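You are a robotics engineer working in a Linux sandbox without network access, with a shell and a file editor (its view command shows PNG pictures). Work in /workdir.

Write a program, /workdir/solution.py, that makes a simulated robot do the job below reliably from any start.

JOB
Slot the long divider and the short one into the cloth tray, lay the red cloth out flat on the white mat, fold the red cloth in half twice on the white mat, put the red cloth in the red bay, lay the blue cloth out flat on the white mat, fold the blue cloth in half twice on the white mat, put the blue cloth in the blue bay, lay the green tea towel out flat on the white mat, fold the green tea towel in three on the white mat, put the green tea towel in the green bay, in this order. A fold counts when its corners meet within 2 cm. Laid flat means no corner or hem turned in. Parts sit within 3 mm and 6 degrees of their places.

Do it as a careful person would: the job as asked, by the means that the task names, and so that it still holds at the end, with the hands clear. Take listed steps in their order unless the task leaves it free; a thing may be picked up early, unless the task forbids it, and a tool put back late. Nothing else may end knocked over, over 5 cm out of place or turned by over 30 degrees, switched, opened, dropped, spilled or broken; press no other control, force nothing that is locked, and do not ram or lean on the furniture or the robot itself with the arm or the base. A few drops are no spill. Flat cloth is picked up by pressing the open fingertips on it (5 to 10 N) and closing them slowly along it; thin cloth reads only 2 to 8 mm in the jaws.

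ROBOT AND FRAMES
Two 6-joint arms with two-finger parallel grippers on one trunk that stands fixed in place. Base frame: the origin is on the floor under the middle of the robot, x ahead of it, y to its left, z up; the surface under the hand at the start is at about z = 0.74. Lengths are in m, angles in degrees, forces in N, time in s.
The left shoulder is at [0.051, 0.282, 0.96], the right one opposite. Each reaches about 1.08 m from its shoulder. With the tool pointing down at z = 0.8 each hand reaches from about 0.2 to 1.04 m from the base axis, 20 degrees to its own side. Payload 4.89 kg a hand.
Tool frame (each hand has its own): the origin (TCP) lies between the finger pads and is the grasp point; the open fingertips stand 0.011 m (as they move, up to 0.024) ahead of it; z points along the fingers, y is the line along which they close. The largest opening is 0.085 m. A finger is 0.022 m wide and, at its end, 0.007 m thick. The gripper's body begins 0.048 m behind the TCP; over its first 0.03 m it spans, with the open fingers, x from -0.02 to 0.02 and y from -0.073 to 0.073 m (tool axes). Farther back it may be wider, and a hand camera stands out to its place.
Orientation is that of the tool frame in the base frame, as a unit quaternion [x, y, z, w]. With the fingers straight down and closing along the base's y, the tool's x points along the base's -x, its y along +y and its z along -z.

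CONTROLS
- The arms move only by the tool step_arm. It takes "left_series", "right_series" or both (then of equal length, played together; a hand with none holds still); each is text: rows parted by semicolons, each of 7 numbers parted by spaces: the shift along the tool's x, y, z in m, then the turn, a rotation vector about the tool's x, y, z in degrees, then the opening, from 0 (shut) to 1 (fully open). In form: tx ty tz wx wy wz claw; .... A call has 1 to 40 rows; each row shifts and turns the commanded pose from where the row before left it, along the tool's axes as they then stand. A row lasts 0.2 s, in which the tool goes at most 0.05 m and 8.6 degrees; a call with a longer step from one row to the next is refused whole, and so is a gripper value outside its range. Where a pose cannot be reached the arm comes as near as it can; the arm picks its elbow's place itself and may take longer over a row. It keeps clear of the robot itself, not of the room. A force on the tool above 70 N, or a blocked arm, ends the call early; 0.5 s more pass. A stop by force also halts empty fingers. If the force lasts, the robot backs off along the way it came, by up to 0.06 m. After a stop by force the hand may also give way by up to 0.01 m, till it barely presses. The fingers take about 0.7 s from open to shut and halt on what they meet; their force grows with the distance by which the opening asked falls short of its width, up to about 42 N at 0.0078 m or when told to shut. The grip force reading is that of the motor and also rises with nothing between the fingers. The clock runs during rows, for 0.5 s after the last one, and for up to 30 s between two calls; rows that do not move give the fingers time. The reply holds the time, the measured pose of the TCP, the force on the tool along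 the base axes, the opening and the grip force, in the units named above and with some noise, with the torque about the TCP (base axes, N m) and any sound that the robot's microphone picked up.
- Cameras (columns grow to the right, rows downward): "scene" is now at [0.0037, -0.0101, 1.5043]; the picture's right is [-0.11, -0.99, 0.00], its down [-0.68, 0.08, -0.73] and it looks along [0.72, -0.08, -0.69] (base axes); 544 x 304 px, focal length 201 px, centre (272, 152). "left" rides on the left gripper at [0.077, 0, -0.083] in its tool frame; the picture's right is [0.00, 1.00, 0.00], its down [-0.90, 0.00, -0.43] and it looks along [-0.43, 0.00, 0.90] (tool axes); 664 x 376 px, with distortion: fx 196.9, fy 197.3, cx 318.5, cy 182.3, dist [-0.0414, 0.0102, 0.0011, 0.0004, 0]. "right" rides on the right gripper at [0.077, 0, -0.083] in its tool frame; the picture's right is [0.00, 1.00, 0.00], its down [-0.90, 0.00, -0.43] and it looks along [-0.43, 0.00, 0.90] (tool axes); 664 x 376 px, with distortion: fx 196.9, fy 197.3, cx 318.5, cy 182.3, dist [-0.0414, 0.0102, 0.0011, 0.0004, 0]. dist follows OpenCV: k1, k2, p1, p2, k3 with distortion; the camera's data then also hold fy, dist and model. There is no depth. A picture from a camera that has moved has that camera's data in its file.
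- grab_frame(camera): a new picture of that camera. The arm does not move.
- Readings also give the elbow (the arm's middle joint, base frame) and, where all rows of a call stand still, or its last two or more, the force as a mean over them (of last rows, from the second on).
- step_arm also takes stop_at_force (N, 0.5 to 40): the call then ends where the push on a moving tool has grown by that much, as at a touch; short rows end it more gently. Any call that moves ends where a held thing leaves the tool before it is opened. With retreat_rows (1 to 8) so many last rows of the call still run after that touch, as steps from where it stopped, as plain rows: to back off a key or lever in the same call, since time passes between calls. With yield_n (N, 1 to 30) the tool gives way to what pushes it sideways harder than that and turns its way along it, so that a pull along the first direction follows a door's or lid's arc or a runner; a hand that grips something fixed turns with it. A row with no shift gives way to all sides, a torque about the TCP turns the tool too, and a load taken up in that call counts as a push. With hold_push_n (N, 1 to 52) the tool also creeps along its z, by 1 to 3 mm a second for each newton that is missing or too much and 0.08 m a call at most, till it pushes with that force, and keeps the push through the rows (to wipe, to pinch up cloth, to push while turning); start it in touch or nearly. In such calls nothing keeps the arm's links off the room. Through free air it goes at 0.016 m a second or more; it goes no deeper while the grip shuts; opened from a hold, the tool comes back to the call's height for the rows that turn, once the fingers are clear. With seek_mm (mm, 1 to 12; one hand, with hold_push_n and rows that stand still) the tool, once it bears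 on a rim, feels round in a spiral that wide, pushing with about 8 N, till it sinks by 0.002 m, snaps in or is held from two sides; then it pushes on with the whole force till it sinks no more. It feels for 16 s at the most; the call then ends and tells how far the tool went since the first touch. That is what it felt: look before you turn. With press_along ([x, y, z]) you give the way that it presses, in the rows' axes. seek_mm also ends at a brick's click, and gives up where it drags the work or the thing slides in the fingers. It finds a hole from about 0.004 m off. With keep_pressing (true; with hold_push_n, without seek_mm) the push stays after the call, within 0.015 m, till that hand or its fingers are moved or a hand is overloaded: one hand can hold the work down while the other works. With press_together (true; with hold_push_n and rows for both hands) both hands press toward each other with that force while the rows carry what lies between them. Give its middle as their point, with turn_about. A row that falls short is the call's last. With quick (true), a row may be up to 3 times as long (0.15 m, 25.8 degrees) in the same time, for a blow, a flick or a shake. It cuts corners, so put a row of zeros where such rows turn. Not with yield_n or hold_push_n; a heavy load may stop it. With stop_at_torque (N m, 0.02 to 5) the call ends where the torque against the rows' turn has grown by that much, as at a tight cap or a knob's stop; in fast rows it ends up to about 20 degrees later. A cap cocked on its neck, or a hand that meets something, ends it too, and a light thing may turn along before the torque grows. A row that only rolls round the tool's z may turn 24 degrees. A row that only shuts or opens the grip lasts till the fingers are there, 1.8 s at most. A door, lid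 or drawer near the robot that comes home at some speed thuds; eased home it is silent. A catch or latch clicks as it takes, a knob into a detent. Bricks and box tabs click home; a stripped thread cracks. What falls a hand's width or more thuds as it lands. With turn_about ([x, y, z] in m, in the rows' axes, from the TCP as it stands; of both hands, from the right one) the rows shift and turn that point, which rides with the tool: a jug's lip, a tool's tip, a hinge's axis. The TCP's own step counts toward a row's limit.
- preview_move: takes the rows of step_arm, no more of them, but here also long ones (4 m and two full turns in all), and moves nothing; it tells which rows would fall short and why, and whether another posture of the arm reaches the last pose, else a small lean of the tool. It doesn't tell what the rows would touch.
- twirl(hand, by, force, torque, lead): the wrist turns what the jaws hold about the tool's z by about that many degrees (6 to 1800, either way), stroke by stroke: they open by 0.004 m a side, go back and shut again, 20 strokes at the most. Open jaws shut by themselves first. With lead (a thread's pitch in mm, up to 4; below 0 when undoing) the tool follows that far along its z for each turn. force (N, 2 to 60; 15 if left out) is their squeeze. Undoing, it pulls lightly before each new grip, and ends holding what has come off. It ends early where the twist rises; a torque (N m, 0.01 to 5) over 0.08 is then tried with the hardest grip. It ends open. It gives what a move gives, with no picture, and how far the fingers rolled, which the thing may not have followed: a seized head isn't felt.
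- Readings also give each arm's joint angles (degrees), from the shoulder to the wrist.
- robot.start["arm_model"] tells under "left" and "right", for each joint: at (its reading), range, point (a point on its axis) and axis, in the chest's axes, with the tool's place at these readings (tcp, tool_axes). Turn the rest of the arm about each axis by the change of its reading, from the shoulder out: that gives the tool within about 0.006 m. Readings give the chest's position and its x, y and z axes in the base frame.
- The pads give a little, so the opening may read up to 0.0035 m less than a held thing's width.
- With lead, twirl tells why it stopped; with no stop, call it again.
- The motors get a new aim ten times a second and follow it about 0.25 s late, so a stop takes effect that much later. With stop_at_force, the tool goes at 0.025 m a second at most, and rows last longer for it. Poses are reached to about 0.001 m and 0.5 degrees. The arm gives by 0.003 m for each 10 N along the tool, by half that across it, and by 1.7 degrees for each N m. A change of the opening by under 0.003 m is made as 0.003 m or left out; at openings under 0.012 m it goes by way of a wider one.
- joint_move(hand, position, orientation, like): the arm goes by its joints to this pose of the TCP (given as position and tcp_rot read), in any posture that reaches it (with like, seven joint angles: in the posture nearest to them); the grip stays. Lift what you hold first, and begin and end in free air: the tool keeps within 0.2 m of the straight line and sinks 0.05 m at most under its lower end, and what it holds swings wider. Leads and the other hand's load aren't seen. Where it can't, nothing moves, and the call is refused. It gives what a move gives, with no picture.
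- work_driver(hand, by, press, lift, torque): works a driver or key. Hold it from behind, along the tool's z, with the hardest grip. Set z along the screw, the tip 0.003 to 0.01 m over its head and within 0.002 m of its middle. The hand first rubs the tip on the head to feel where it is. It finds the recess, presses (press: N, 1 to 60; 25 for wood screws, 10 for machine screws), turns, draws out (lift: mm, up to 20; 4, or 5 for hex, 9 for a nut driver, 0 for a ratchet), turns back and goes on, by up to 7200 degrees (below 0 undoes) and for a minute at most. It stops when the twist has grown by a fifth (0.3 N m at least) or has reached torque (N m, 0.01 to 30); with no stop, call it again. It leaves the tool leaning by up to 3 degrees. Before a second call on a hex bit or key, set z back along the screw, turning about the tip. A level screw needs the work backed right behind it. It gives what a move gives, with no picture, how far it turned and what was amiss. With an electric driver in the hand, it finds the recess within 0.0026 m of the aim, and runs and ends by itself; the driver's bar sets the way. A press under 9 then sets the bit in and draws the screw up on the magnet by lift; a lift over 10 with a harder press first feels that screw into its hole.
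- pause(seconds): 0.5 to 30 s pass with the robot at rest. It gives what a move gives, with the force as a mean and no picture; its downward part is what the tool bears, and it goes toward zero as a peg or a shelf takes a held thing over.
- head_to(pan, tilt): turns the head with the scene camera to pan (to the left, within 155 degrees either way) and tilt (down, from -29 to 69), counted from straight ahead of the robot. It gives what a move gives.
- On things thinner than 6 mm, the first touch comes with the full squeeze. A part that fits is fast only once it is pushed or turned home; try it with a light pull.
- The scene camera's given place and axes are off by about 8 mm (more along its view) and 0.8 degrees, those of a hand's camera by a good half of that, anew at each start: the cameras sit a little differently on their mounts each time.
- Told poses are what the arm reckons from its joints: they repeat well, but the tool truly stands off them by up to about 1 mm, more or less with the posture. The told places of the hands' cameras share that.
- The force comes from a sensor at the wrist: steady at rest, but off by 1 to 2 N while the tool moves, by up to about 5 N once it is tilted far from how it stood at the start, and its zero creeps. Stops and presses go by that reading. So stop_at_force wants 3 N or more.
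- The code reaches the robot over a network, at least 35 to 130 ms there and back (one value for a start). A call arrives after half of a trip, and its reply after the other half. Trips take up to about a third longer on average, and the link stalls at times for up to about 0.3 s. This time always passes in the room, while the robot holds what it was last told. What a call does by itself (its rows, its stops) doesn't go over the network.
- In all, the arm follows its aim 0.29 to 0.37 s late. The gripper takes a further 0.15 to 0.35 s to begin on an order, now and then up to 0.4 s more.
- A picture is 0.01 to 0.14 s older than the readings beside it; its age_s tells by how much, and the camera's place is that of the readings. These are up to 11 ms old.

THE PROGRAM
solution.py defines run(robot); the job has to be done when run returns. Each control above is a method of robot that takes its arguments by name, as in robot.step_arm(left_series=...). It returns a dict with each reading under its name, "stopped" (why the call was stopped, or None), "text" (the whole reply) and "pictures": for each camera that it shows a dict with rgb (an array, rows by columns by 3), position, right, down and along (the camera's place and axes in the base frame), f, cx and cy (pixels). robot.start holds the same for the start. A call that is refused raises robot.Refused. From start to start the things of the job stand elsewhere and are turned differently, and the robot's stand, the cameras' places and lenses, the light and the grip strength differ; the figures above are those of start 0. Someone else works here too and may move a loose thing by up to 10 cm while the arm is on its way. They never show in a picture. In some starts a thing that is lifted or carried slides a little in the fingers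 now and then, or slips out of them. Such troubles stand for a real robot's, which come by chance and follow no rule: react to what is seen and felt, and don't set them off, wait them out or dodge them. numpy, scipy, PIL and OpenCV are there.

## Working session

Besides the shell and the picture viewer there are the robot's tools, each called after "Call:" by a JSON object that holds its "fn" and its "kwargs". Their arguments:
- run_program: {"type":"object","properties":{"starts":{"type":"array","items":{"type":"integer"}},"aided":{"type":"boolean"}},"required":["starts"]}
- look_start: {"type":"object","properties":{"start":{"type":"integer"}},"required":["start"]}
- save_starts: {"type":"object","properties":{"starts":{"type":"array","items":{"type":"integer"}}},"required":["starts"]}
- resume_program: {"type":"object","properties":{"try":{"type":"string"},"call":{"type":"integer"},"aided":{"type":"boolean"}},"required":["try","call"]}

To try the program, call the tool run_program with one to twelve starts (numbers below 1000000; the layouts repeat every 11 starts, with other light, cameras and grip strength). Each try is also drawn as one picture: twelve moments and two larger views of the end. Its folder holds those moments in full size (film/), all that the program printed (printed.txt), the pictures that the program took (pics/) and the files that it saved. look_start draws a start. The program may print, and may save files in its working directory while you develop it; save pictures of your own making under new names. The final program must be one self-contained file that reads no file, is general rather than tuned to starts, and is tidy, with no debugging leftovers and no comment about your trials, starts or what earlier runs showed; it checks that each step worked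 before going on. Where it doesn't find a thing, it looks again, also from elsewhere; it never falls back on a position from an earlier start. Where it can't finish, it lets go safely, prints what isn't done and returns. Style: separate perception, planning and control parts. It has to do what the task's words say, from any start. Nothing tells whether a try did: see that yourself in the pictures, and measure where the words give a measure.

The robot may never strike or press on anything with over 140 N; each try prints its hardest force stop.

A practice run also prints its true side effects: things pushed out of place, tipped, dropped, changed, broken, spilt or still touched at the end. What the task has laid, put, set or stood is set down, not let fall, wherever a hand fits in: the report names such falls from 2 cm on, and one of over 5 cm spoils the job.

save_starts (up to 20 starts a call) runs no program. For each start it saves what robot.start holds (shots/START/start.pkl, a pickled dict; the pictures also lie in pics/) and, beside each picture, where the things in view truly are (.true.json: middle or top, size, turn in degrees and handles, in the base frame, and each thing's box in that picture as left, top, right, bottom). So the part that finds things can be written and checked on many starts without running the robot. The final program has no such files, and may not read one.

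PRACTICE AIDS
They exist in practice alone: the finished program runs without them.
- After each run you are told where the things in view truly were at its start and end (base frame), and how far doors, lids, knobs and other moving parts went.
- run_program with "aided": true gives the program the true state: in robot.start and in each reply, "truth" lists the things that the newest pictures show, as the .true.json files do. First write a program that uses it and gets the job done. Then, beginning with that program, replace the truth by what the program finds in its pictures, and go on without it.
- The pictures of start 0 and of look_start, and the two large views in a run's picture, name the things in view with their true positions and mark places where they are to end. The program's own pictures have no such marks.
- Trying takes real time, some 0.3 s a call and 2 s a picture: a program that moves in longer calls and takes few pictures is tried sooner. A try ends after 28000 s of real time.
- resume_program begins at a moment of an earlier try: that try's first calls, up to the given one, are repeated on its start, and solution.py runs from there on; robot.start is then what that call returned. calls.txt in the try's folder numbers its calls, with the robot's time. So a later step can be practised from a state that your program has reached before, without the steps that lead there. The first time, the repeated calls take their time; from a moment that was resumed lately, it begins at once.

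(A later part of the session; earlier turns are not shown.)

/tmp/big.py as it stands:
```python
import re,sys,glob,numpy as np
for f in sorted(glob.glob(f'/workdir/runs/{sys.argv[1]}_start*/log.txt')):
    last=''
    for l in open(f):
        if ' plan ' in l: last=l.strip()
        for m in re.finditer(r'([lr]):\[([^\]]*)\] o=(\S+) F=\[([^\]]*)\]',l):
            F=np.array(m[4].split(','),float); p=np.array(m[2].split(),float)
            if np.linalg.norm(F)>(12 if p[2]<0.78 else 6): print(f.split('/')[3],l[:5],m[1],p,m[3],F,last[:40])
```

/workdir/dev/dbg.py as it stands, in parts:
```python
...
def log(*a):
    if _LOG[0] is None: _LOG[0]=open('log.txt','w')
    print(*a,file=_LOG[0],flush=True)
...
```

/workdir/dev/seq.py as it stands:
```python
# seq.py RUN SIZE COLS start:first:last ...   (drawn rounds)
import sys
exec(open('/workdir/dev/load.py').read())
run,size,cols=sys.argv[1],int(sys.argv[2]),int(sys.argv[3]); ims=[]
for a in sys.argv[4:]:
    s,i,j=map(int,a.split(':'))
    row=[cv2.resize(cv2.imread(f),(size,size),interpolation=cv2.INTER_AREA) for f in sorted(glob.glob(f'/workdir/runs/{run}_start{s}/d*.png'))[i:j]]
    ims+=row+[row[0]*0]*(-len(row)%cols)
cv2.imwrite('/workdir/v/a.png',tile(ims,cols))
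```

Call:
{"fn": "run_program", "kwargs": {"starts": [0,3,7,10,2,4,5,8,9,15,16,19], "aided": true}}

```text
start 0: the program ran to its end; ended at 711 s after 225 calls; force stops 0; side effects: none; picture: runs/013_start0/film.png
truly, at the start (base frame, m): long divider middle [1.071, 0.129, 0.765], turned 50.0 degrees; short divider middle [0.936, 0.209, 0.771], turned -85.0 degrees; red cloth middle [0.74, 0.204, 0.755], its own corners [[0.727, 0.285, 0.741], [0.707, 0.188, 0.753], [0.7, 0.096, 0.743], [0.718, 0.15, 0.743]], 27% lying open; white mat top [0.74, -0.08, 0.742], turned -90.0 degrees; red bay top [0.692, -0.37, 0.744], turned -90.0 degrees; blue cloth middle [0.834, 0.211, 0.757], its own corners [[0.847, 0.188, 0.741], [0.799, 0.135, 0.75], [0.886, 0.243, 0.766], [0.883, 0.247, 0.741]], 18% lying open; blue bay top [0.692, -0.53, 0.744], turned -90.0 degrees; green tea towel middle [0.708, 0.374, 0.757], its own corners [[0.766, 0.448, 0.751], [0.744, 0.371, 0.741], [0.687, 0.29, 0.745], [0.659, 0.414, 0.741]], 21% lying open; green bay top [0.851, -0.45, 0.744], turned -90.0 degrees; divider stand middle [0.958, 0.21, 0.751], turned -85.0 degrees; cloth tray middle [0.77, -0.45, 0.757], turned -90.0 degrees; red tape gun middle [0.764, 0.554, 0.769], turned 10.0 degrees
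truly, at the end (base frame, m): long divider middle [1.071, 0.129, 0.765], turned 50.0 degrees; short divider middle [0.936, 0.209, 0.771], turned -85.0 degrees; red cloth middle [0.747, 0.202, 0.753], its own corners [[0.727, 0.287, 0.741], [0.704, 0.189, 0.757], [0.735, 0.077, 0.743], [0.731, 0.138, 0.744]], 29% lying open; white mat top [0.74, -0.08, 0.742], turned -90.0 degrees; red bay top [0.692, -0.37, 0.744], turned -90.0 degrees; blue cloth middle [0.834, 0.211, 0.757], its own corners [[0.848, 0.188, 0.741], [0.803, 0.134, 0.751], [0.885, 0.244, 0.765], [0.883, 0.247, 0.741]], 18% lying open; blue bay top [0.692, -0.53, 0.744], turned -90.0 degrees; green tea towel middle [0.765, -0.028, 0.748], its own corners [[0.923, -0.05, 0.761], [0.909, 0.049, 0.741], [0.589, 0.087, 0.743], [0.643, -0.12, 0.76]], 74% lying open; green bay top [0.851, -0.45, 0.744], turned -90.0 degrees; divider stand middle [0.958, 0.21, 0.751], turned -85.0 degrees; cloth tray middle [0.77, -0.45, 0.757], turned -90.0 degrees
truly, parts that move: brown carton right bottom flap turns from 90 (shut) to 0 (open) degrees: -0 at the start, -0 to -0 on the way, -0 at the end; brown carton back wall turns from 90 (shut) to 0 (open) degrees: 178 at the start, 178 to 178 on the way, 178 at the end; brown carton back bottom flap turns from 90 (shut) to 0 (open) degrees: 0 at the start, 0 to 0 on the way, 0 at the end; brown carton back top flap turns from 90 (shut) to 0 (open) degrees: 0 at the start, 0 to 0 on the way, 0 at the end; brown carton right wall turns from 90 (shut) to 0 (open) degrees: 2 at the start, 2 to 2 on the way, 2 at the end; brown carton right top flap turns from 90 (shut) to 0 (open) degrees: -0 at the start, -0 to -0 on the way, -0 at the end

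start 3: the program ran to its end; ended at 811 s after 277 calls; force stops 0; side effects: none; picture: runs/013_start3/film.png
truly, at the start (base frame, m): long divider middle [1.009, 0.194, 0.771], turned -65.0 degrees; short divider middle [0.969, 0.175, 0.771], turned -65.0 degrees; red cloth middle [0.712, 0.169, 0.758], its own corners [[0.68, 0.255, 0.741], [0.686, 0.144, 0.749], [0.688, 0.086, 0.743], [0.794, 0.113, 0.741]], 29% lying open; white mat top [0.74, -0.08, 0.742], turned -90.0 degrees; red bay top [0.692, -0.37, 0.744], turned -90.0 degrees; blue cloth middle [0.818, 0.21, 0.755], its own corners [[0.849, 0.194, 0.741], [0.799, 0.12, 0.764], [0.832, 0.149, 0.747], [0.861, 0.31, 0.741]], 31% lying open; blue bay top [0.692, -0.53, 0.744], turned -90.0 degrees; green tea towel middle [0.708, 0.374, 0.757], its own corners [[0.766, 0.448, 0.751], [0.744, 0.371, 0.741], [0.687, 0.29, 0.745], [0.659, 0.414, 0.741]], 21% lying open; red tape gun middle [0.764, 0.554, 0.769], turned 10.0 degrees
truly, at the end (base frame, m): long divider middle [1.009, 0.194, 0.771], turned -65.0 degrees; short divider middle [0.969, 0.175, 0.771], turned -65.0 degrees; red cloth middle [0.735, 0.161, 0.753], its own corners [[0.68, 0.255, 0.741], [0.685, 0.14, 0.745], [0.763, 0.024, 0.743], [0.812, 0.122, 0.741]], 35% lying open; white mat top [0.74, -0.08, 0.742], turned -90.0 degrees; red bay top [0.692, -0.37, 0.744], turned -90.0 degrees; blue cloth middle [0.82, 0.211, 0.756], its own corners [[0.851, 0.195, 0.741], [0.818, 0.132, 0.762], [0.841, 0.147, 0.755], [0.861, 0.31, 0.741]], 31% lying open; blue bay top [0.692, -0.53, 0.744], turned -90.0 degrees; green tea towel middle [0.787, 0.023, 0.751], its own corners [[0.911, -0.101, 0.751], [0.704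, -0.086, 0.761], [0.633, 0.08, 0.743], [0.774, 0.083, 0.744]], 53% lying open; green bay top [0.851, -0.45, 0.744], turned -90.0 degrees; divider stand middle [0.989, 0.185, 0.751], turned -65.0 degrees; cloth tray middle [0.77, -0.45, 0.757], turned -90.0 degrees
truly, parts that move: brown carton right bottom flap turns from 90 (shut) to 0 (open) degrees: -0 at the start, -0 to -0 on the way, -0 at the end; brown carton back wall turns from 90 (shut) to 0 (open) degrees: 178 at the start, 178 to 178 on the way, 178 at the end; brown carton back bottom flap turns from 90 (shut) to 0 (open) degrees: 0 at the start, 0 to 0 on the way, 0 at the end; brown carton back top flap turns from 90 (shut) to 0 (open) degrees: 0 at the start, 0 to 0 on the way, 0 at the end; brown carton right wall turns from 90 (shut) to 0 (open) degrees: 2 at the start, 2 to 2 on the way, 2 at the end; brown carton right top flap turns from 90 (shut) to 0 (open) degrees: -0 at the start, -0 to -0 on the way, -0 at the end

start 7: the program ran to its end; ended at 760 s after 262 calls; force stops 0; side effects: none; picture: runs/013_start7/film.png
truly, at the start (base frame, m): long divider middle [1.073, 0.195, 0.765], turned 78.0 degrees; short divider middle [0.93, 0.202, 0.771], turned -92.0 degrees; red cloth middle [0.732, 0.199, 0.759], its own corners [[0.698, 0.301, 0.741], [0.682, 0.187, 0.745], [0.708, 0.09, 0.743], [0.753, 0.208, 0.795]], 26% lying open; white mat top [0.74, -0.08, 0.742], turned -90.0 degrees; red bay top [0.692, -0.37, 0.744], turned -90.0 degrees; blue cloth middle [0.834, 0.211, 0.757], its own corners [[0.847, 0.188, 0.741], [0.799, 0.135, 0.75], [0.885, 0.243, 0.766], [0.883, 0.247, 0.741]], 18% lying open; blue bay top [0.692, -0.53, 0.744],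 turned -90.0 degrees; green tea towel middle [0.708, 0.374, 0.757], its own corners [[0.766, 0.448, 0.751], [0.744, 0.371, 0.741], [0.686, 0.29, 0.748], [0.659, 0.414, 0.741]], 21% lying open; green bay top [0.851, -0.45, 0.744], turned -90.0 degrees
truly, at the end (base frame, m): long divider middle [1.073, 0.195, 0.765], turned 78.0 degrees; short divider middle [0.93, 0.202, 0.771], turned -92.0 degrees; red cloth middle [0.741, 0.197, 0.757], its own corners [[0.651, 0.291, 0.741], [0.68, 0.189, 0.746], [0.788, 0.08, 0.743], [0.759, 0.177, 0.791]], 28% lying open; white mat top [0.74, -0.08, 0.742], turned -90.0 degrees; red bay top [0.692, -0.37, 0.744], turned -90.0 degrees; blue cloth middle [0.835, 0.211, 0.757], its own corners [[0.847, 0.188, 0.741], [0.803, 0.136, 0.751], [0.892, 0.239, 0.77], [0.883, 0.248, 0.741]], 18% lying open; blue bay top [0.692, -0.53, 0.744], turned -90.0 degrees; green tea towel middle [0.787, 0.029, 0.75], its own corners [[0.903, -0.099, 0.742], [0.731, -0.072, 0.761], [0.625, 0.046, 0.743], [0.769, 0.079, 0.744]], 54% lying open; green bay top [0.851, -0.45, 0.744], turned -90.0 degrees; divider stand middle [0.952, 0.202, 0.751], turned -92.0 degrees; cloth tray middle [0.77, -0.45, 0.757], turned -90.0 degrees
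truly, parts that move: brown carton back wall turns from 90 (shut) to 0 (open) degrees: 178 at the start, 178 to 178 on the way, 178 at the end; brown carton back bottom flap turns from 90 (shut) to 0 (open) degrees: 0 at the start, 0 to 0 on the way, 0 at the end; brown carton back top flap turns from 90 (shut) to 0 (open) degrees: 0 at the start, 0 to 0 on the way, 0 at the end; brown carton right wall turns from 90 (shut) to 0 (open) degrees: 2 at the start, 2 to 2 on the way, 2 at the end; brown carton right bottom flap turns from 90 (shut) to 0 (open) degrees: -0 at the start, -0 to -0 on the way, -0 at the end; brown carton right top flap turns from 90 (shut) to 0 (open) degrees: -0 at the start, -0 to -0 on the way, -0 at the end

start 10: the program ran to its end; ended at 780 s after 272 calls; force stops 0; side effects: none; picture: runs/013_start10/film.png
truly, at the start (base frame, m): long divider middle [1.098, 0.28, 0.765], turned -104.0 degrees; short divider middle [0.93, 0.21, 0.771], turned -93.0 degrees; red cloth middle [0.737, 0.203, 0.758], its own corners [[0.707, 0.264, 0.741], [0.702, 0.155, 0.751], [0.731, 0.088, 0.743], [0.716, 0.186, 0.781]], 25% lying open; white mat top [0.74, -0.08, 0.742], turned -90.0 degrees; red bay top [0.692, -0.37, 0.744], turned -90.0 degrees; blue cloth middle [0.834, 0.211, 0.757], its own corners [[0.847, 0.188, 0.741], [0.799, 0.135, 0.75], [0.886, 0.243, 0.766], [0.883, 0.247, 0.741]], 18% lying open; blue bay top [0.692, -0.53, 0.744], turned -90.0 degrees; green tea towel middle [0.708, 0.374, 0.757], its own corners [[0.766, 0.448, 0.751], [0.744, 0.371, 0.741], [0.687, 0.29, 0.745], [0.659, 0.414, 0.741]], 21% lying open; green bay top [0.851, -0.45, 0.744], turned -90.0 degrees
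truly, at the end (base frame, m): long divider middle [1.098, 0.28, 0.765], turned -104.0 degrees; short divider middle [0.93, 0.21, 0.771], turned -93.0 degrees; red cloth middle [0.746, 0.201, 0.757], its own corners [[0.707, 0.264, 0.741], [0.737, 0.137, 0.743], [0.784, 0.082, 0.743], [0.734, 0.176, 0.78]], 28% lying open; white mat top [0.74, -0.08, 0.742], turned -90.0 degrees; red bay top [0.692, -0.37, 0.744], turned -90.0 degrees; blue cloth middle [0.834, 0.211, 0.757], its own corners [[0.848, 0.189, 0.741], [0.802, 0.134, 0.754], [0.888, 0.243, 0.766], [0.883, 0.248, 0.741]], 18% lying open; blue bay top [0.692, -0.53, 0.744], turned -90.0 degrees; green tea towel middle [0.792, 0.041, 0.749], its own corners [[0.637, 0.154, 0.741], [0.779, 0.047, 0.743], [0.905, -0.102, 0.741], [0.72, -0.071, 0.743]], 60% lying open; green bay top [0.851, -0.45, 0.744], turned -90.0 degrees; divider stand middle [0.952, 0.209, 0.751], turned -93.0 degrees; cloth tray middle [0.77, -0.45, 0.757], turned -90.0 degrees
truly, parts that move: brown carton right wall turns from 90 (shut) to 0 (open) degrees: 2 at the start, 2 to 2 on the way, 2 at the end; brown carton back wall turns from 90 (shut) to 0 (open) degrees: 178 at the start, 178 to 178 on the way, 178 at the end; brown carton back bottom flap turns from 90 (shut) to 0 (open) degrees: 0 at the start, 0 to 0 on the way, 0 at the end; brown carton back top flap turns from 90 (shut) to 0 (open) degrees: 0 at the start, 0 to 0 on the way, 0 at the end; brown carton right bottom flap turns from 90 (shut) to 0 (open) degrees: -0 at the start, -0 to -0 on the way, -0 at the end; brown carton right top flap turns from 90 (shut) to 0 (open) degrees: -0 at the start, -0 to -0 on the way, -0 at the end

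start 2: the program ran to its end; ended at 804 s after 288 calls; force stops 0; side effects: none; picture: runs/013_start2/film.png
truly, at the start (base frame, m): long divider middle [1.031, 0.042, 0.771], turned -63.0 degrees; short divider middle [0.992, 0.022, 0.771], turned -63.0 degrees; red cloth middle [0.696, 0.089, 0.758], its own corners [[0.679, 0.156, 0.741], [0.662, 0.058, 0.741], [0.71, -0.012, 0.743], [0.782, 0.037, 0.743]], 29% lying open; white mat top [0.74, -0.18, 0.742], turned -90.0 degrees; red bay top [0.692, -0.47, 0.744], turned -90.0 degrees; blue cloth middle [0.811, 0.104, 0.759], its own corners [[0.837, 0.093, 0.741], [0.747, 0.033, 0.741], [0.911, 0.165, 0.741], [0.812, 0.191, 0.741]], 33% lying open; blue bay top [0.692, -0.63, 0.744], turned -90.0 degrees; green tea towel middle [0.708, 0.274, 0.757], its own corners [[0.766, 0.348, 0.751], [0.744, 0.271, 0.741], [0.687, 0.19, 0.745], [0.659, 0.314, 0.741]], 21% lying open; green bay top [0.851, -0.55, 0.744], turned -90.0 degrees; red tape gun middle [0.764, 0.454, 0.769], turned 10.0 degrees; divider stand middle [1.011, 0.032, 0.751], turned -63.0 degrees; cloth tray middle [0.77, -0.55, 0.757], turned -90.0 degrees
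truly, at the end (base frame, m): long divider middle [1.031, 0.042, 0.771], turned -63.0 degrees; short divider middle [0.992, 0.022, 0.771], turned -63.0 degrees; red cloth middle [0.741, -0.095, 0.746], its own corners [[0.616, 0.02, 0.745], [0.638, -0.225, 0.743], [0.855, -0.156, 0.743], [0.806, -0.037, 0.747]], 85% lying open; white mat top [0.74, -0.18, 0.742], turned -90.0 degrees; red bay top [0.692, -0.47, 0.744], turned -90.0 degrees; blue cloth middle [0.81, 0.104, 0.758], its own corners [[0.837, 0.092, 0.741], [0.746, 0.03, 0.741], [0.911, 0.165, 0.741], [0.812, 0.191, 0.741]], 34% lying open; blue bay top [0.692, -0.63, 0.744], turned -90.0 degrees; green tea towel middle [0.708, 0.274, 0.757], its own corners [[0.766, 0.348, 0.751], [0.744, 0.271, 0.741], [0.687, 0.19, 0.745], [0.659, 0.314, 0.741]], 21% lying open; green bay top [0.851, -0.55, 0.744], turned -90.0 degrees; divider stand middle [1.011, 0.032, 0.751], turned -63.0 degrees; cloth tray middle [0.77, -0.55, 0.757], turned -90.0 degrees
truly, parts that move: brown carton right bottom flap turns from 90 (shut) to 0 (open) degrees: -0 at the start, -0 to -0 on the way, -0 at the end; brown carton back bottom flap turns from 90 (shut) to 0 (open) degrees: 0 at the start, 0 to 0 on the way, 0 at the end

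start 4: the program ran to its end; ended at 862 s after 329 calls; force stops 0; side effects: none; picture: runs/013_start4/film.png
truly, at the start (base frame, m): long divider middle [0.964, 0.29, 0.765], turned -94.0 degrees; short divider middle [1.058, 0.19, 0.771], turned -108.0 degrees; red cloth middle [0.724, 0.211, 0.756], its own corners [[0.654, 0.31, 0.741], [0.669, 0.197, 0.744], [0.707, 0.13, 0.743], [0.776, 0.168, 0.741]], 29% lying open; white mat top [0.74, -0.03, 0.742], turned -90.0 degrees; red bay top [0.692, -0.32, 0.744], turned -90.0 degrees; blue cloth middle [0.834, 0.261, 0.757], its own corners [[0.847, 0.238, 0.741], [0.8, 0.185, 0.749], [0.885, 0.293, 0.766], [0.883, 0.297, 0.741]], 18% lying open; blue bay top [0.692, -0.48, 0.744], turned -90.0 degrees; green tea towel middle [0.668, 0.404, 0.755], its own corners [[0.723, 0.518, 0.741], [0.706, 0.408, 0.741], [0.713, 0.331, 0.745], [0.593, 0.381, 0.741]], 30% lying open; green bay top [0.851, -0.4, 0.744], turned -90.0 degrees; red tape gun middle [0.764, 0.604, 0.769], turned 10.0 degrees; cloth tray middle [0.77, -0.4, 0.757], turned -90.0 degrees
truly, at the end (base frame, m): long divider middle [0.964, 0.29, 0.765], turned -94.0 degrees; short divider middle [1.058, 0.19, 0.771], turned -108.0 degrees; red cloth middle [0.751, -0.017, 0.745], its own corners [[0.84, 0.096, 0.748], [0.649, 0.109, 0.743], [0.63, -0.134, 0.743], [0.844, -0.141, 0.743]], 87% lying open; white mat top [0.74, -0.03, 0.742], turned -90.0 degrees; red bay top [0.692, -0.32, 0.744], turned -90.0 degrees; blue cloth middle [0.834, 0.261, 0.757], its own corners [[0.847, 0.238, 0.741], [0.799, 0.185, 0.75], [0.885, 0.293, 0.765], [0.883, 0.297, 0.741]], 18% lying open; blue bay top [0.692, -0.48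, 0.744], turned -90.0 degrees; green tea towel middle [0.668, 0.404, 0.755], its own corners [[0.723, 0.518, 0.741], [0.706, 0.408, 0.741], [0.713, 0.331, 0.745], [0.593, 0.381, 0.741]], 30% lying open; green bay top [0.851, -0.4, 0.744], turned -90.0 degrees; divider stand middle [1.079, 0.184, 0.751], turned -108.0 degrees; cloth tray middle [0.77, -0.4, 0.757], turned -90.0 degrees

start 5: the program ran to its end; ended at 876 s after 323 calls; force stops 0; side effects: none; picture: runs/013_start5/film.png
truly, at the start (base frame, m): long divider middle [0.984, 0.158, 0.771], turned -92.0 degrees; short divider middle [0.94, 0.16, 0.771], turned -92.0 degrees; red cloth middle [0.719, 0.172, 0.759], its own corners [[0.639, 0.229, 0.741], [0.685, 0.151, 0.741], [0.685, 0.099, 0.743], [0.734, 0.131, 0.786]], 20% lying open; white mat top [0.74, -0.08, 0.742], turned -90.0 degrees; red bay top [0.692, -0.37, 0.744], turned -90.0 degrees; blue cloth middle [0.825, 0.197, 0.759], its own corners [[0.859, 0.17, 0.741], [0.796, 0.126, 0.741], [0.876, 0.153, 0.771], [0.856, 0.305, 0.741]], 31% lying open; blue bay top [0.692, -0.53, 0.744], turned -90.0 degrees; green tea towel middle [0.745, 0.355, 0.757], its own corners [[0.807, 0.461, 0.741], [0.788, 0.353, 0.741], [0.783, 0.287, 0.743], [0.66, 0.357, 0.741]], 28% lying open; green bay top [0.851, -0.45, 0.744], turned -90.0 degrees; red tape gun middle [0.764, 0.554, 0.769], turned 10.0 degrees; cloth tray middle [0.77, -0.45, 0.757], turned -90.0 degrees; divider stand middle [0.962, 0.159, 0.751], turned -92.0 degrees
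truly, at the end (base frame, m): long divider middle [0.984, 0.158, 0.771], turned -92.0 degrees; short divider middle [0.94, 0.16, 0.771], turned -92.0 degrees; red cloth middle [0.739, -0.008, 0.745], its own corners [[0.848, 0.122, 0.745], [0.842, -0.121, 0.756], [0.628, -0.134, 0.757], [0.63, 0.102, 0.754]], 94% lying open; white mat top [0.74, -0.08, 0.742], turned -90.0 degrees; red bay top [0.692, -0.37, 0.744], turned -90.0 degrees; blue cloth middle [0.809, 0.197, 0.752], its own corners [[0.824, 0.141, 0.741], [0.769, 0.13, 0.741], [0.901, 0.142, 0.742], [0.858, 0.304, 0.741]], 37% lying open; green tea towel middle [0.745, 0.355, 0.757], its own corners [[0.807, 0.461, 0.741], [0.788, 0.353, 0.741], [0.783, 0.287, 0.743], [0.66, 0.357, 0.741]], 28% lying open; green bay top [0.851, -0.45, 0.744], turned -90.0 degrees; divider stand middle [0.962, 0.159, 0.751], turned -92.0 degrees; cloth tray middle [0.77, -0.45, 0.757], turned -90.0 degrees

start 8: the program ran to its end; ended at 866 s after 336 calls; force stops 0; side effects: none; picture: runs/013_start8/film.png
truly, at the start (base frame, m): long divider middle [1.109, 0.263, 0.765], turned -86.0 degrees; short divider middle [0.933, 0.28, 0.771], turned -90.0 degrees; red cloth middle [0.724, 0.215, 0.757], its own corners [[0.718, 0.293, 0.741], [0.666, 0.246, 0.746], [0.695, 0.102, 0.743], [0.747, 0.192, 0.786]], 32% lying open; white mat top [0.74, -0.03, 0.742], turned -90.0 degrees; red bay top [0.692, -0.32, 0.744], turned -90.0 degrees; blue cloth middle [0.834, 0.261, 0.757], its own corners [[0.847, 0.238, 0.741], [0.799, 0.185, 0.75], [0.886, 0.293, 0.766], [0.883, 0.297, 0.741]], 18% lying open; blue bay top [0.692, -0.48, 0.744], turned -90.0 degrees; green tea towel middle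 [0.651, 0.398, 0.754], its own corners [[0.726, 0.495, 0.741], [0.696, 0.396, 0.741], [0.686, 0.339, 0.741], [0.591, 0.402, 0.741]], 31% lying open; green bay top [0.851, -0.4, 0.744], turned -90.0 degrees
truly, at the end (base frame, m): long divider middle [1.109, 0.263, 0.765], turned -86.0 degrees; short divider middle [0.933, 0.28, 0.771], turned -90.0 degrees; red cloth middle [0.784, 0.07, 0.75], its own corners [[0.628, 0.094, 0.743], [0.801, 0.072, 0.743], [0.899, -0.011, 0.741], [0.795, 0.122, 0.757]], 55% lying open; white mat top [0.74, -0.03, 0.742], turned -90.0 degrees; red bay top [0.692, -0.32, 0.744], turned -90.0 degrees; blue cloth middle [0.834, 0.261, 0.757], its own corners [[0.847, 0.238, 0.741], [0.799, 0.185, 0.75], [0.885, 0.293, 0.765], [0.883, 0.297, 0.741]], 18% lying open; blue bay top [0.692, -0.48, 0.744], turned -90.0 degrees; green tea towel middle [0.651, 0.398, 0.754], its own corners [[0.726, 0.495, 0.741], [0.696, 0.396, 0.741], [0.686, 0.339, 0.741], [0.591, 0.402, 0.741]], 31% lying open; green bay top [0.851, -0.4, 0.744], turned -90.0 degrees; cloth tray middle [0.77, -0.4, 0.757], turned -90.0 degrees; divider stand middle [0.955, 0.28, 0.751], turned -90.0 degrees

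start 9: the program ran to its end; ended at 950 s after 386 calls; force stops 2, the hardest at 70 N; side effects: none; picture: runs/013_start9/film.png
truly, at the start (base frame, m): long divider middle [0.978, -0.108, 0.771], turned -81.0 degrees; short divider middle [0.935, -0.114, 0.771], turned -81.0 degrees; red cloth middle [0.714, -0.136, 0.758], its own corners [[0.706, -0.046, 0.741], [0.668, -0.136, 0.743], [0.642, -0.228, 0.745], [0.762, -0.203, 0.755]], 32% lying open; white mat top [0.74, -0.38, 0.742], turned -90.0 degrees; red bay top [0.692, -0.67, 0.744], turned -90.0 degrees; blue cloth middle [0.808, -0.114, 0.756], its own corners [[0.84, -0.118, 0.742], [0.772, -0.189, 0.741], [0.868, -0.154, 0.746], [0.822, 0.001, 0.741]], 29% lying open; blue bay top [0.692, -0.83, 0.744], turned -90.0 degrees; green tea towel middle [0.708, 0.074, 0.757], its own corners [[0.766, 0.148, 0.751], [0.744, 0.071, 0.741], [0.687, -0.01, 0.745], [0.659, 0.114, 0.741]], 21% lying open; green bay top [0.851, -0.75, 0.744], turned -90.0 degrees; red tape gun middle [0.764, 0.254, 0.769], turned 10.0 degrees
truly, at the end (base frame, m): long divider middle [0.978, -0.108, 0.771], turned -81.0 degrees; short divider middle [0.935, -0.114, 0.771], turned -81.0 degrees; red cloth middle [0.763, -0.303, 0.756], its own corners [[0.627, -0.297, 0.746], [0.803, -0.247, 0.748], [0.816, -0.407, 0.743], [0.826, -0.223, 0.743]], 37% lying open; white mat top [0.74, -0.38, 0.742], turned -90.0 degrees; red bay top [0.692, -0.67, 0.744], turned -90.0 degrees; blue cloth middle [0.752, -0.138, 0.75], its own corners [[0.775, -0.168, 0.741], [0.676, -0.165, 0.742], [0.819, -0.23, 0.743], [0.804, -0.004, 0.741]], 39% lying open; blue bay top [0.692, -0.83, 0.744], turned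 -90.0 degrees; green tea towel middle [0.708, 0.074, 0.757], its own corners [[0.766, 0.148, 0.751], [0.744, 0.071, 0.741], [0.687, -0.01, 0.745], [0.659, 0.114, 0.741]], 21% lying open; green bay top [0.851, -0.75, 0.744], turned -90.0 degrees; divider stand middle [0.957, -0.111, 0.751], turned -81.0 degrees
truly, parts that move: brown carton right bottom flap turns from 90 (shut) to 0 (open) degrees: -0 at the start, -0 to -0 on the way, -0 at the end; brown carton back bottom flap turns from 90 (shut) to 0 (open) degrees: 0 at the start, 0 to 0 on the way, 0 at the end; brown carton right wall turns from 90 (shut) to 0 (open) degrees: 2 at the start, 2 to 2 on the way, 2 at the end; brown carton back wall turns from 90 (shut) to 0 (open) degrees: 178 at the start, 178 to 178 on the way, 178 at the end; brown carton front bottom flap turns from 90 (shut) to 0 (open) degrees: 0 at the start, 0 to 0 on the way, 0 at the end; brown carton left bottom flap turns from 90 (shut) to 0 (open) degrees: 0 at the start, 0 to 0 on the way, 0 at the end; brown carton back top flap turns from 90 (shut) to 0 (open) degrees: 0 at the start, 0 to 0 on the way, 0 at the end

start 15: the program ran to its end; ended at 794 s after 254 calls; force stops 0; side effects: none; picture: runs/013_start15/film.png
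truly, at the start (base frame, m): long divider middle [0.964, 0.29, 0.765], turned -94.0 degrees; short divider middle [1.058, 0.19, 0.771], turned -108.0 degrees; red cloth middle [0.724, 0.211, 0.756], its own corners [[0.654, 0.31, 0.741], [0.669, 0.197, 0.744], [0.707, 0.13, 0.743], [0.776, 0.168, 0.741]], 29% lying open; white mat top [0.74, -0.03, 0.742], turned -90.0 degrees; red bay top [0.692, -0.32, 0.744], turned -90.0 degrees; blue cloth middle [0.834, 0.261, 0.757], its own corners [[0.847, 0.238, 0.741], [0.8, 0.185, 0.749], [0.885, 0.293, 0.766], [0.883, 0.297, 0.741]], 18% lying open; blue bay top [0.692, -0.48, 0.744], turned -90.0 degrees; green tea towel middle [0.668, 0.404, 0.755], its own corners [[0.723, 0.518, 0.741], [0.706, 0.408, 0.741], [0.713, 0.331, 0.745], [0.593, 0.381, 0.741]], 30% lying open; green bay top [0.851, -0.4, 0.744], turned -90.0 degrees; red tape gun middle [0.764, 0.604, 0.769], turned 10.0 degrees; cloth tray middle [0.77, -0.4, 0.757], turned -90.0 degrees
truly, at the end (base frame, m): long divider middle [0.964, 0.29, 0.765], turned -94.0 degrees; short divider middle [1.058, 0.19, 0.771], turned -108.0 degrees; red cloth middle [0.725, 0.21, 0.754], its own corners [[0.64, 0.303, 0.741], [0.669, 0.197, 0.744], [0.706, 0.137, 0.743], [0.777, 0.167, 0.742]], 31% lying open; white mat top [0.74, -0.03, 0.742], turned -90.0 degrees; red bay top [0.692, -0.32, 0.744], turned -90.0 degrees; blue cloth middle [0.834, 0.261, 0.757], its own corners [[0.847, 0.238, 0.741], [0.802, 0.185, 0.747], [0.885, 0.293, 0.765], [0.883, 0.298, 0.741]], 18% lying open; blue bay top [0.692, -0.48, 0.744], turned -90.0 degrees; green tea towel middle [0.728, -0.055, 0.747], its own corners [[0.569, -0.092, 0.741], [0.578, 0.063, 0.741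], [0.899, 0.051, 0.741], [0.863, -0.155, 0.753]], 79% lying open; green bay top [0.851, -0.4, 0.744], turned -90.0 degrees; cloth tray middle [0.77, -0.4, 0.757], turned -90.0 degrees
truly, parts that move: brown carton back wall turns from 90 (shut) to 0 (open) degrees: 178 at the start, 178 to 178 on the way, 178 at the end; brown carton back bottom flap turns from 90 (shut) to 0 (open) degrees: 0 at the start, 0 to 0 on the way, 0 at the end; brown carton back top flap turns from 90 (shut) to 0 (open) degrees: 0 at the start, 0 to 0 on the way, 0 at the end; brown carton right wall turns from 90 (shut) to 0 (open) degrees: 2 at the start, 2 to 2 on the way, 2 at the end; brown carton right bottom flap turns from 90 (shut) to 0 (open) degrees: -0 at the start, -0 to -0 on the way, -0 at the end; brown carton right top flap turns from 90 (shut) to 0 (open) degrees: -0 at the start, -0 to -0 on the way, -0 at the end

start 16: the program ran to its end; ended at 768 s after 256 calls; force stops 0; side effects: none; picture: runs/013_start16/film.png
truly, at the start (base frame, m): long divider middle [0.984, 0.158, 0.771], turned -92.0 degrees; short divider middle [0.94, 0.16, 0.771], turned -92.0 degrees; red cloth middle [0.719, 0.172, 0.759], its own corners [[0.639, 0.229, 0.741], [0.685, 0.151, 0.741], [0.685, 0.099, 0.743], [0.734, 0.131, 0.786]], 20% lying open; white mat top [0.74, -0.08, 0.742], turned -90.0 degrees; red bay top [0.692, -0.37, 0.744], turned -90.0 degrees; blue cloth middle [0.825, 0.197, 0.759], its own corners [[0.859, 0.17, 0.741], [0.796, 0.126, 0.741], [0.876, 0.153, 0.771], [0.856, 0.305, 0.741]], 31% lying open; blue bay top [0.692, -0.53, 0.744], turned -90.0 degrees; green tea towel middle [0.745, 0.355, 0.757], its own corners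 [[0.807, 0.461, 0.741], [0.788, 0.353, 0.741], [0.783, 0.287, 0.743], [0.66, 0.357, 0.741]], 28% lying open; green bay top [0.851, -0.45, 0.744], turned -90.0 degrees
truly, at the end (base frame, m): long divider middle [0.984, 0.158, 0.771], turned -93.0 degrees; short divider middle [0.941, 0.16, 0.771], turned -92.0 degrees; red cloth middle [0.734, 0.161, 0.755], its own corners [[0.641, 0.235, 0.741], [0.681, 0.153, 0.741], [0.809, 0.055, 0.743], [0.778, 0.107, 0.776]], 28% lying open; white mat top [0.74, -0.08, 0.742], turned -90.0 degrees; red bay top [0.692, -0.37, 0.744], turned -90.0 degrees; blue cloth middle [0.826, 0.197, 0.759], its own corners [[0.859, 0.17, 0.741], [0.809, 0.125, 0.744], [0.876, 0.152, 0.769], [0.856, 0.305, 0.741]], 31% lying open; blue bay top [0.692, -0.53, 0.744], turned -90.0 degrees; green tea towel middle [0.805, -0.015, 0.749], its own corners [[0.657, 0.076, 0.747], [0.832, 0.085, 0.749], [0.882, -0.074, 0.743], [0.755, -0.138, 0.747]], 60% lying open; green bay top [0.851, -0.45, 0.744], turned -90.0 degrees; divider stand middle [0.962, 0.159, 0.751], turned -92.0 degrees; cloth tray middle [0.77, -0.45, 0.757], turned -90.0 degrees
truly, parts that move: brown carton right bottom flap turns from 90 (shut) to 0 (open) degrees: -0 at the start, -0 to -0 on the way, -0 at the end; brown carton back wall turns from 90 (shut) to 0 (open) degrees: 178 at the start, 178 to 178 on the way, 178 at the end; brown carton back bottom flap turns from 90 (shut) to 0 (open) degrees: 0 at the start, 0 to 0 on the way, 0 at the end; brown carton back top flap turns from 90 (shut) to 0 (open) degrees: 0 at the start, 0 to 0 on the way, 0 at the end; brown carton right wall turns from 90 (shut) to 0 (open) degrees: 2 at the start, 2 to 2 on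 the way, 2 at the end; brown carton right top flap turns from 90 (shut) to 0 (open) degrees: -0 at the start, -0 to -0 on the way, -0 at the end

start 19: the program ran to its end; ended at 835 s after 282 calls; force stops 0; side effects: none; picture: runs/013_start19/film.png
truly, at the start (base frame, m): long divider middle [1.109, 0.263, 0.765], turned -86.0 degrees; short divider middle [0.933, 0.28, 0.771], turned -90.0 degrees; red cloth middle [0.724, 0.215, 0.757], its own corners [[0.718, 0.293, 0.741], [0.666, 0.246, 0.746], [0.695, 0.102, 0.743], [0.747, 0.192, 0.786]], 32% lying open; white mat top [0.74, -0.03, 0.742], turned -90.0 degrees; red bay top [0.692, -0.32, 0.744], turned -90.0 degrees; blue cloth middle [0.834, 0.261, 0.757], its own corners [[0.847, 0.238, 0.741], [0.799, 0.185, 0.75], [0.886, 0.293, 0.766], [0.883, 0.297, 0.741]], 18% lying open; blue bay top [0.692, -0.48, 0.744], turned -90.0 degrees; green tea towel middle [0.651, 0.398, 0.754], its own corners [[0.726, 0.495, 0.741], [0.696, 0.396, 0.741], [0.686, 0.339, 0.741], [0.591, 0.402, 0.741]], 31% lying open; green bay top [0.851, -0.4, 0.744], turned -90.0 degrees; red tape gun middle [0.764, 0.604, 0.769], turned 10.0 degrees; cloth tray middle [0.77, -0.4, 0.757], turned -90.0 degrees
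truly, at the end (base frame, m): long divider middle [1.109, 0.263, 0.765], turned -86.0 degrees; short divider middle [0.933, 0.28, 0.771], turned -90.0 degrees; red cloth middle [0.726, 0.218, 0.756], its own corners [[0.717, 0.293, 0.741], [0.665, 0.248, 0.745], [0.717, 0.098, 0.743], [0.748, 0.194, 0.764]], 34% lying open; white mat top [0.74, -0.03, 0.742], turned -90.0 degrees; red bay top [0.695, -0.329, 0.744], turned -90.0 degrees; blue cloth middle [0.834, 0.261, 0.757], its own corners [[0.847, 0.238, 0.741], [0.8, 0.184, 0.75], [0.885, 0.293, 0.765], [0.883, 0.298, 0.741]], 18% lying open; blue bay top [0.694, -0.489, 0.744], turned -90.0 degrees; green tea towel middle [0.679, -0.098, 0.752], its own corners [[0.571, 0.012, 0.741], [0.718, -0.076, 0.743], [0.731, -0.191, 0.743], [0.589, -0.08, 0.752]], 46% lying open; green bay top [0.854, -0.409, 0.744], turned -90.0 degrees; cloth tray middle [0.772, -0.409, 0.757], turned -90.0 degrees; divider stand middle [0.955, 0.28, 0.751], turned -90.0 degrees
truly, parts that move: brown carton back wall turns from 90 (shut) to 0 (open) degrees: 178 at the start, 178 to 178 on the way, 178 at the end; brown carton back bottom flap turns from 90 (shut) to 0 (open) degrees: 0 at the start, 0 to 0 on the way, 0 at the end; brown carton back top flap turns from 90 (shut) to 0 (open) degrees: 0 at the start, 0 to 0 on the way, 0 at the end; brown carton right wall turns from 90 (shut) to 0 (open) degrees: 2 at the start, 2 to 2 on the way, 2 at the end; brown carton right bottom flap turns from 90 (shut) to 0 (open) degrees: -0 at the start, -0 to -0 on the way, -0 at the end; brown carton right top flap turns from 90 (shut) to 0 (open) degrees: -0 at the start, -0 to -0 on the way, -0 at the end
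```

```bash
cd /workdir; cat > dev/sum.sh <<'E'
#!/bin/bash
for d in $(ls -d runs/$1_start* | sort -V); do echo -n "$(basename $d | cut -d t -f3): "; grep -v '^\[' $d/log.txt | awk '/ plan /{printf "%s(%s)",$2,$3; l=0; p=1} /\* lifted/{l=1} /   fold /{printf "FOLD"} /\* (view|fold1|fold2|folded|stowed)/{printf "%s %s ",(p&&!l)?"X":"",$5; p=0} /^real/{printf "| %ds",$2} /^[A-Za-z.]*(Error|Setback)/{printf "%s ",$0}'; echo; done
E
dev/sum.sh 013 | cut -c1-900; grep -h survey runs/013*/log.txt | cut -c1-200; python3 /tmp/big.py 013 | cut -c1-110 | head -40
```

```text
0:  0.21 one(0.5) 0.46 part(0.6) 0.59 part(0.61) 0.55 part(0.61) 0.51 part(0.2) 0.5 part(0.35) 0.47 part(0.32) 0.48 part(0.37) 0.49 part(0.2) 0.49 part(0.28) 0.48 part(0.23) 0.48 part(0.22) 0.48 part(0.33) 0.47 part(0.28) 0.36 one(0.15) 0.31 part(0.24) 0.25 part(0.24) 0.41 part(0.09) 0.43 part(0.18) 0.44 part(0.21)X 0.43 part(0.18) 0.41 part(0.34)| 1927s
2:  0.29 one(0.62) 0.34 part(0.4) 0.41 part(0.42) 0.46 part(0.35) 0.53 hem(2.44) 0.88 hem(2.5) 0.89 hem(1.5) 0.92 hem(0.97) 0.89 part(0.68) 0.7 part(0.64) 0.9 hem(1.63) 0.88 hem(1.1) 0.89 hem(1.84) 0.91 hem(1.41) 0.91 hem(1.48) 0.91 hem(1.54) 0.9 hem(1.34) 0.9 hem(1.49) 0.91 hem(1.29) 0.83 part(0.57) 0.76 part(0.35) 0.7 part(0.29) 0.69 part(0.4) 0.67 part(0.4) 0.63 part(0.21) 0.69 part(0.42) 0.64 part(0.41) 0.63 part(0.38) 0.59 part(0.2)| 1954s
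3:  0.21 one(0.49) 0.43 part(0.99)X 0.42 part(0.7)X 0.42 part(0.52)X 0.42 part(0.41)X 0.41 part(0.31)X 0.41 part(0.3)X 0.4 part(0.29)X 0.4 part(0.27)X 0.41 part(0.29)X 0.41 part(0.27)X 0.41 part(0.29)X 0.41 part(0.29)X 0.4 part(0.3)X 0.36 part(0.29)X 0.33 part(0.18) 0.36 part(0.18) 0.57 part(0.24) 0.65 hem(0.68) 0.66 hem(0.63) 0.67 part(0.66) 0.61 part(0.56) 0.55 part(0.5) 0.49 part(0.28) 0.5 part(0.35) 0.48 part(0.2) 0.46 part(0.31) 0.45 part(0.4) 0.45 part(0.36) 0.88 part(0.37) 0.7 part(0.32)| 1960s
4:  0.29 one(0.46) 0.37 part(0.42) 0.89 hem(3.54) 0.92 hem(2.01) 0.92 hem(1.67) 0.98 FOLD 0.5  0.78 hem(2.03) 0.95 hem(1.75) 0.96 hem(1.73) 0.94 FOLD 0.49  0.43 part(0.94) 0.47 hem(1.45) 0.45 part(0.63) 0.46 hem(2.06) 0.94 hem(1.92) 0.87 hem(2.02) 0.86 hem(1.34) 0.83 hem(1.46) 0.82 hem(1.5) 0.83 hem(1.46) 0.83 hem(1.42) 0.86 hem(1.44) 0.89 hem(1.34) 0.88 hem(1.36) 0.85 hem(1.29) 0.86 hem(1.54) 0.76 hem(1.37)| 1913s
5:  0.2 one(0.43) 0.44 part(0.82) 0.76 part(0.7) 0.87 hem(2.17) 0.95 hem(2.39) 0.95 FOLD 0.51  0.83 hem(1.67) 0.97 hem(1.54) 0.93 hem(1.26) 0.96 FOLD 0.5  0.45 part(0.43) 0.55 part(0.63) 0.6 hem(3.23) 0.93 hem(1.93) 0.91 hem(1.25) 0.89 hem(1.11) 0.86 hem(1.03) 0.86 hem(1.0) 0.85 part(0.88) 0.84 hem(1.04) 0.94 FOLD 0.49  0.96 hem(1.81)| 1943s
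7:  0.21 one(0.44)X 0.23  0.23 one(0.38) 0.27 part(0.18) 0.54 part(0.45) 0.69 part(0.6) 0.77 part(0.42) 0.59 part(0.46) 0.92 part(0.42)X 0.91 part(0.28)X 0.9 part(0.28) 0.57 one(0.21) 0.4 part(0.25) 0.59 part(0.42) 0.55 part(0.27) 0.56 part(0.31) 0.54 part(0.32) 0.54 part(0.38) 0.53 part(0.23) 0.54 part(0.33) 0.53 part(0.32) 0.54 part(0.28) 0.56 part(0.23) 0.55 part(0.27) 0.56 part(0.29) 0.56 part(0.32) 0.55 part(0.31)| 1922s
8:  0.32 one(0.55) 0.43 part(0.42) 0.6 hem(2.43) 0.98 hem(2.67) 0.97 hem(1.89) 0.98 FOLD 0.5  0.44 hem(1.68) 0.5 hem(1.98) 0.86 hem(1.72) 0.96 hem(1.54) 0.96 FOLD 0.51  0.37 hem(1.57) 0.41 hem(1.52) 0.95 hem(1.67) 0.93 hem(1.46) 0.93 hem(1.48) 0.91 hem(1.41) 0.94 FOLD 0.42  0.4 hem(1.4) 0.38 part(0.44)X 0.4 part(0.56) 0.4 hem(1.16) 0.44 hem(1.56) 0.45 part(0.78) 0.93 hem(1.83)| 1918s
9:  0.32 one(0.51) 0.46 part(0.41) 0.41 part(0.37) 0.9 part(0.55)X 0.92 part(0.43)X 0.92 part(0.25) 0.82 part(0.43)X 0.82 part(0.41) 0.82 hem(3.05) 0.96 FOLD 0.49  0.62 part(0.63)X 0.61 part(0.32)X 0.6 part(0.23)X 0.6 one(0.15)X 0.6 part(0.23)X 0.34 one(0.13)X 0.33 part(0.12)X 0.28 one(0.11)X 0.32 part(0.23)X 0.46 part(0.17)X 0.36 part(0.17)X 0.35 one(0.19)X 0.34 part(0.23)X 0.37 part(0.18)X 0.26 one(0.08)X 0.3 one(0.12)X 0.27 part(0.14) 0.32 part(0.25)X 0.3 part(0.25) 0.41 one(0.18)X 0.51 part(0.31)X 0.55 part(0.2)X 0.46 one(0.14)X 0.47 one(0.12)X 0.46 part(0.15)X 0.49 part(0.22)X 0.31 part(0.2) 0.36 one(0.18)X 0.37 part(0.18)| 1915s
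10:  0.21 one(0.53) 0.44 part(0.77)X 0.45 part(0.61)X 0.44 part(0.22)X 0.44 one(0.17) 0.48 part(0.25) 0.63 part(0.48) 0.73 part(0.33)X 0.75 part(0.33)X 0.76 part(0.15) 0.59 part(0.4) 0.62 part(0.34) 0.5 part(0.4)X 0.51 part(0.39) 0.88 part(0.3) 0.59 part(0.38) 0.59 part(0.38) 0.6 part(0.38) 0.6 part(0.4) 0.6 part(0.35) 0.62 part(0.41) 0.61 part(0.34) 0.6 part(0.38) 0.61 part(0.4) 0.6 part(0.38) 0.6 part(0.34) 0.61 part(0.36) 0.61 part(0.38)| 1968s
15:  0.3 one(0.59) 0.48 part(0.94) 0.66 hem(2.95) 0.94 part(0.71) 0.77 part(0.56) 0.72 part(0.55) 0.74 hem(0.73) 0.72 part(0.4)X 0.74 part(0.45) 0.78 part(0.5) 0.68 part(0.43) 0.63 part(0.4) 0.58 part(0.37) 0.59 part(0.39) 0.58 part(0.44) 0.82 part(0.41) 0.73 part(0.4) 0.71 part(0.32)X 0.71 part(0.39) 0.75 part(0.41) 0.75 part(0.39) 0.75 part(0.18) 0.79 part(0.39) 0.78 part(0.42) 0.73 part(0.39)| 1976s
16:  0.28 one(0.42) 0.54 part(0.28) 0.62 part(0.27) 0.58 part(0.23) 0.56 part(0.18) 0.62 part(0.36) 0.56 part(0.17) 0.53 part(0.19) 0.54 part(0.17) 0.56 part(0.2) 0.57 part(0.19)X 0.58 part(0.18) 0.57 part(0.18) 0.58 part(0.18) 0.57 part(0.18) 0.57 part(0.2) 0.58 part(0.17) 0.58 part(0.16) 0.57 part(0.2) 0.57 part(0.17) 0.54 part(0.18) 0.54 part(0.2) 0.53 part(0.14) 0.57 part(0.19)X 0.57 part(0.18) 0.63 part(0.15)| 1936s
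19:  0.31 one(0.56) 0.39 part(0.19) 0.64 part(0.82) 0.73 part(0.36)X 0.74 part(0.21) 0.44 part(0.39) 0.78 part(0.43) 0.83 hem(1.76) 0.93 part(0.58)X 0.93 hem(1.5) 0.27 part(0.35) 0.77 part(0.4) 0.76 part(0.55) 0.84 part(0.42)X 0.85 part(0.41) 0.88 part(0.45) 0.82 hem(1.84) 0.85 hem(1.93) 0.83 part(0.48) 0.61 part(0.67) 0.58 part(0.29) 0.55 part(0.26) 0.55 part(0.26) 0.56 hem(2.31) 0.76 hem(2.21) 0.77 hem(1.32) 0.77 part(0.98) 0.86 part(0.43)| 1965s
  survey Bench(mat=array([ 0.738, -0.078]), yaw=np.float64(0.032596871892408216), mat_size=array([0.289, 0.379]), mat_z=np.float64(0.7416675130799544), edge_x=np.float64(0.5703788409417092)) {'name': 
  survey Bench(mat=array([ 0.74, -0.08]), yaw=np.float64(0.06926481779871407), mat_size=array([0.289, 0.379]), mat_z=np.float64(0.7420213062280661), edge_x=np.float64(0.5724985795776221)) {'name': 'wh
  survey Bench(mat=array([ 0.74 , -0.031]), yaw=np.float64(-0.06702482385244057), mat_size=array([0.289, 0.379]), mat_z=np.float64(0.7422795974338675), edge_x=np.float64(0.5715152180491271)) {'name': 
  survey Bench(mat=array([ 0.741, -0.079]), yaw=np.float64(-0.020343448185658423), mat_size=array([0.289, 0.379]), mat_z=np.float64(0.7411361351624388), edge_x=np.float64(0.5725068032170025)) {'name':
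  survey Bench(mat=array([ 0.739, -0.03 ]), yaw=np.float64(0.12065640849325512), mat_size=array([0.289, 0.379]), mat_z=np.float64(0.7420865853379947), edge_x=np.float64(0.5708838481408188)) {'name': '
  survey Bench(mat=array([ 0.74 , -0.179]), yaw=np.float64(0.22465769126390653), mat_size=array([0.29 , 0.381]), mat_z=np.float64(0.7413212594085322), edge_x=np.float64(0.5716937206584758)) {'name': '
  survey Bench(mat=array([ 0.74 , -0.079]), yaw=np.float64(-0.06036891527572023), mat_size=array([0.29, 0.38]), mat_z=np.float64(0.7418755567780726), edge_x=np.float64(0.5718114784112833)) {'name': 'w
  survey Bench(mat=array([ 0.741, -0.029]), yaw=np.float64(0.037669477463786), mat_size=array([0.289, 0.38 ]), mat_z=np.float64(0.7416584827336832), edge_x=np.float64(0.5731682937572976)) {'name': 'wh
  survey Bench(mat=array([ 0.739, -0.081]), yaw=np.float64(0.08408097693451706), mat_size=array([0.289, 0.378]), mat_z=np.float64(0.7420604186286917), edge_x=np.float64(0.570770803424182)) {'name': 'w
  survey Bench(mat=array([ 0.739, -0.079]), yaw=np.float64(-0.17294157730895743), mat_size=array([0.289, 0.38 ]), mat_z=np.float64(0.7412342055350023), edge_x=np.float64(0.5714644645122614)) {'name': 
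  survey Bench(mat=array([ 0.739, -0.03 ]), yaw=np.float64(-0.04149772551927515), mat_size=array([0.29 , 0.379]), mat_z=np.float64(0.7421871505661695), edge_x=np.float64(0.5711081539660106)) {'name': 
  survey Bench(mat=array([ 0.741, -0.38 ]), yaw=np.float64(0.07770156612597796), mat_size=array([0.291, 0.381]), mat_z=np.float64(0.7416476397870253), edge_x=np.float64(0.5733744681908483)) {'name': '
013_start15 [243] l [ 0.846 -0.302  1.125] 0.0024 [-7.7  2.1  2.2] plan part 0.42 cost 0.39 spin -4 draw 90
013_start15 [243] r [ 0.633 -0.299  1.132] 0.0024 [ 8.3 -1.1  1. ] plan part 0.42 cost 0.39 spin -4 draw 90
013_start9 [173] r [ 0.807 -0.31   0.903] 0.0015 [-1.7  0.2 -6.5] plan part 0.23 cost 1.07 spin -50 draw -
013_start9 [207] r [ 0.77  -0.221  0.995] 0.0015 [ -5.1  -3.9 -19.7] plan part 0.23 cost 0.72 spin -2 draw -9
013_start9 [366] r [ 0.643 -0.359  1.015] 0.002 [  2.8   0.8 -10.7] plan part 0.2 cost 0.61 spin -59 draw 0 
013_start9 [384] r [ 0.795 -0.287  0.996] 0.0024 [ -5.7  -0.8 -13.6] plan part 0.18 cost 2.55 spin -16 draw -
```

```bash
cd /workdir; python3 dev/seq.py 013 240 8 16:0:8 10:10:18 7:4:20 2:16:24
```

```text
(no output)
```

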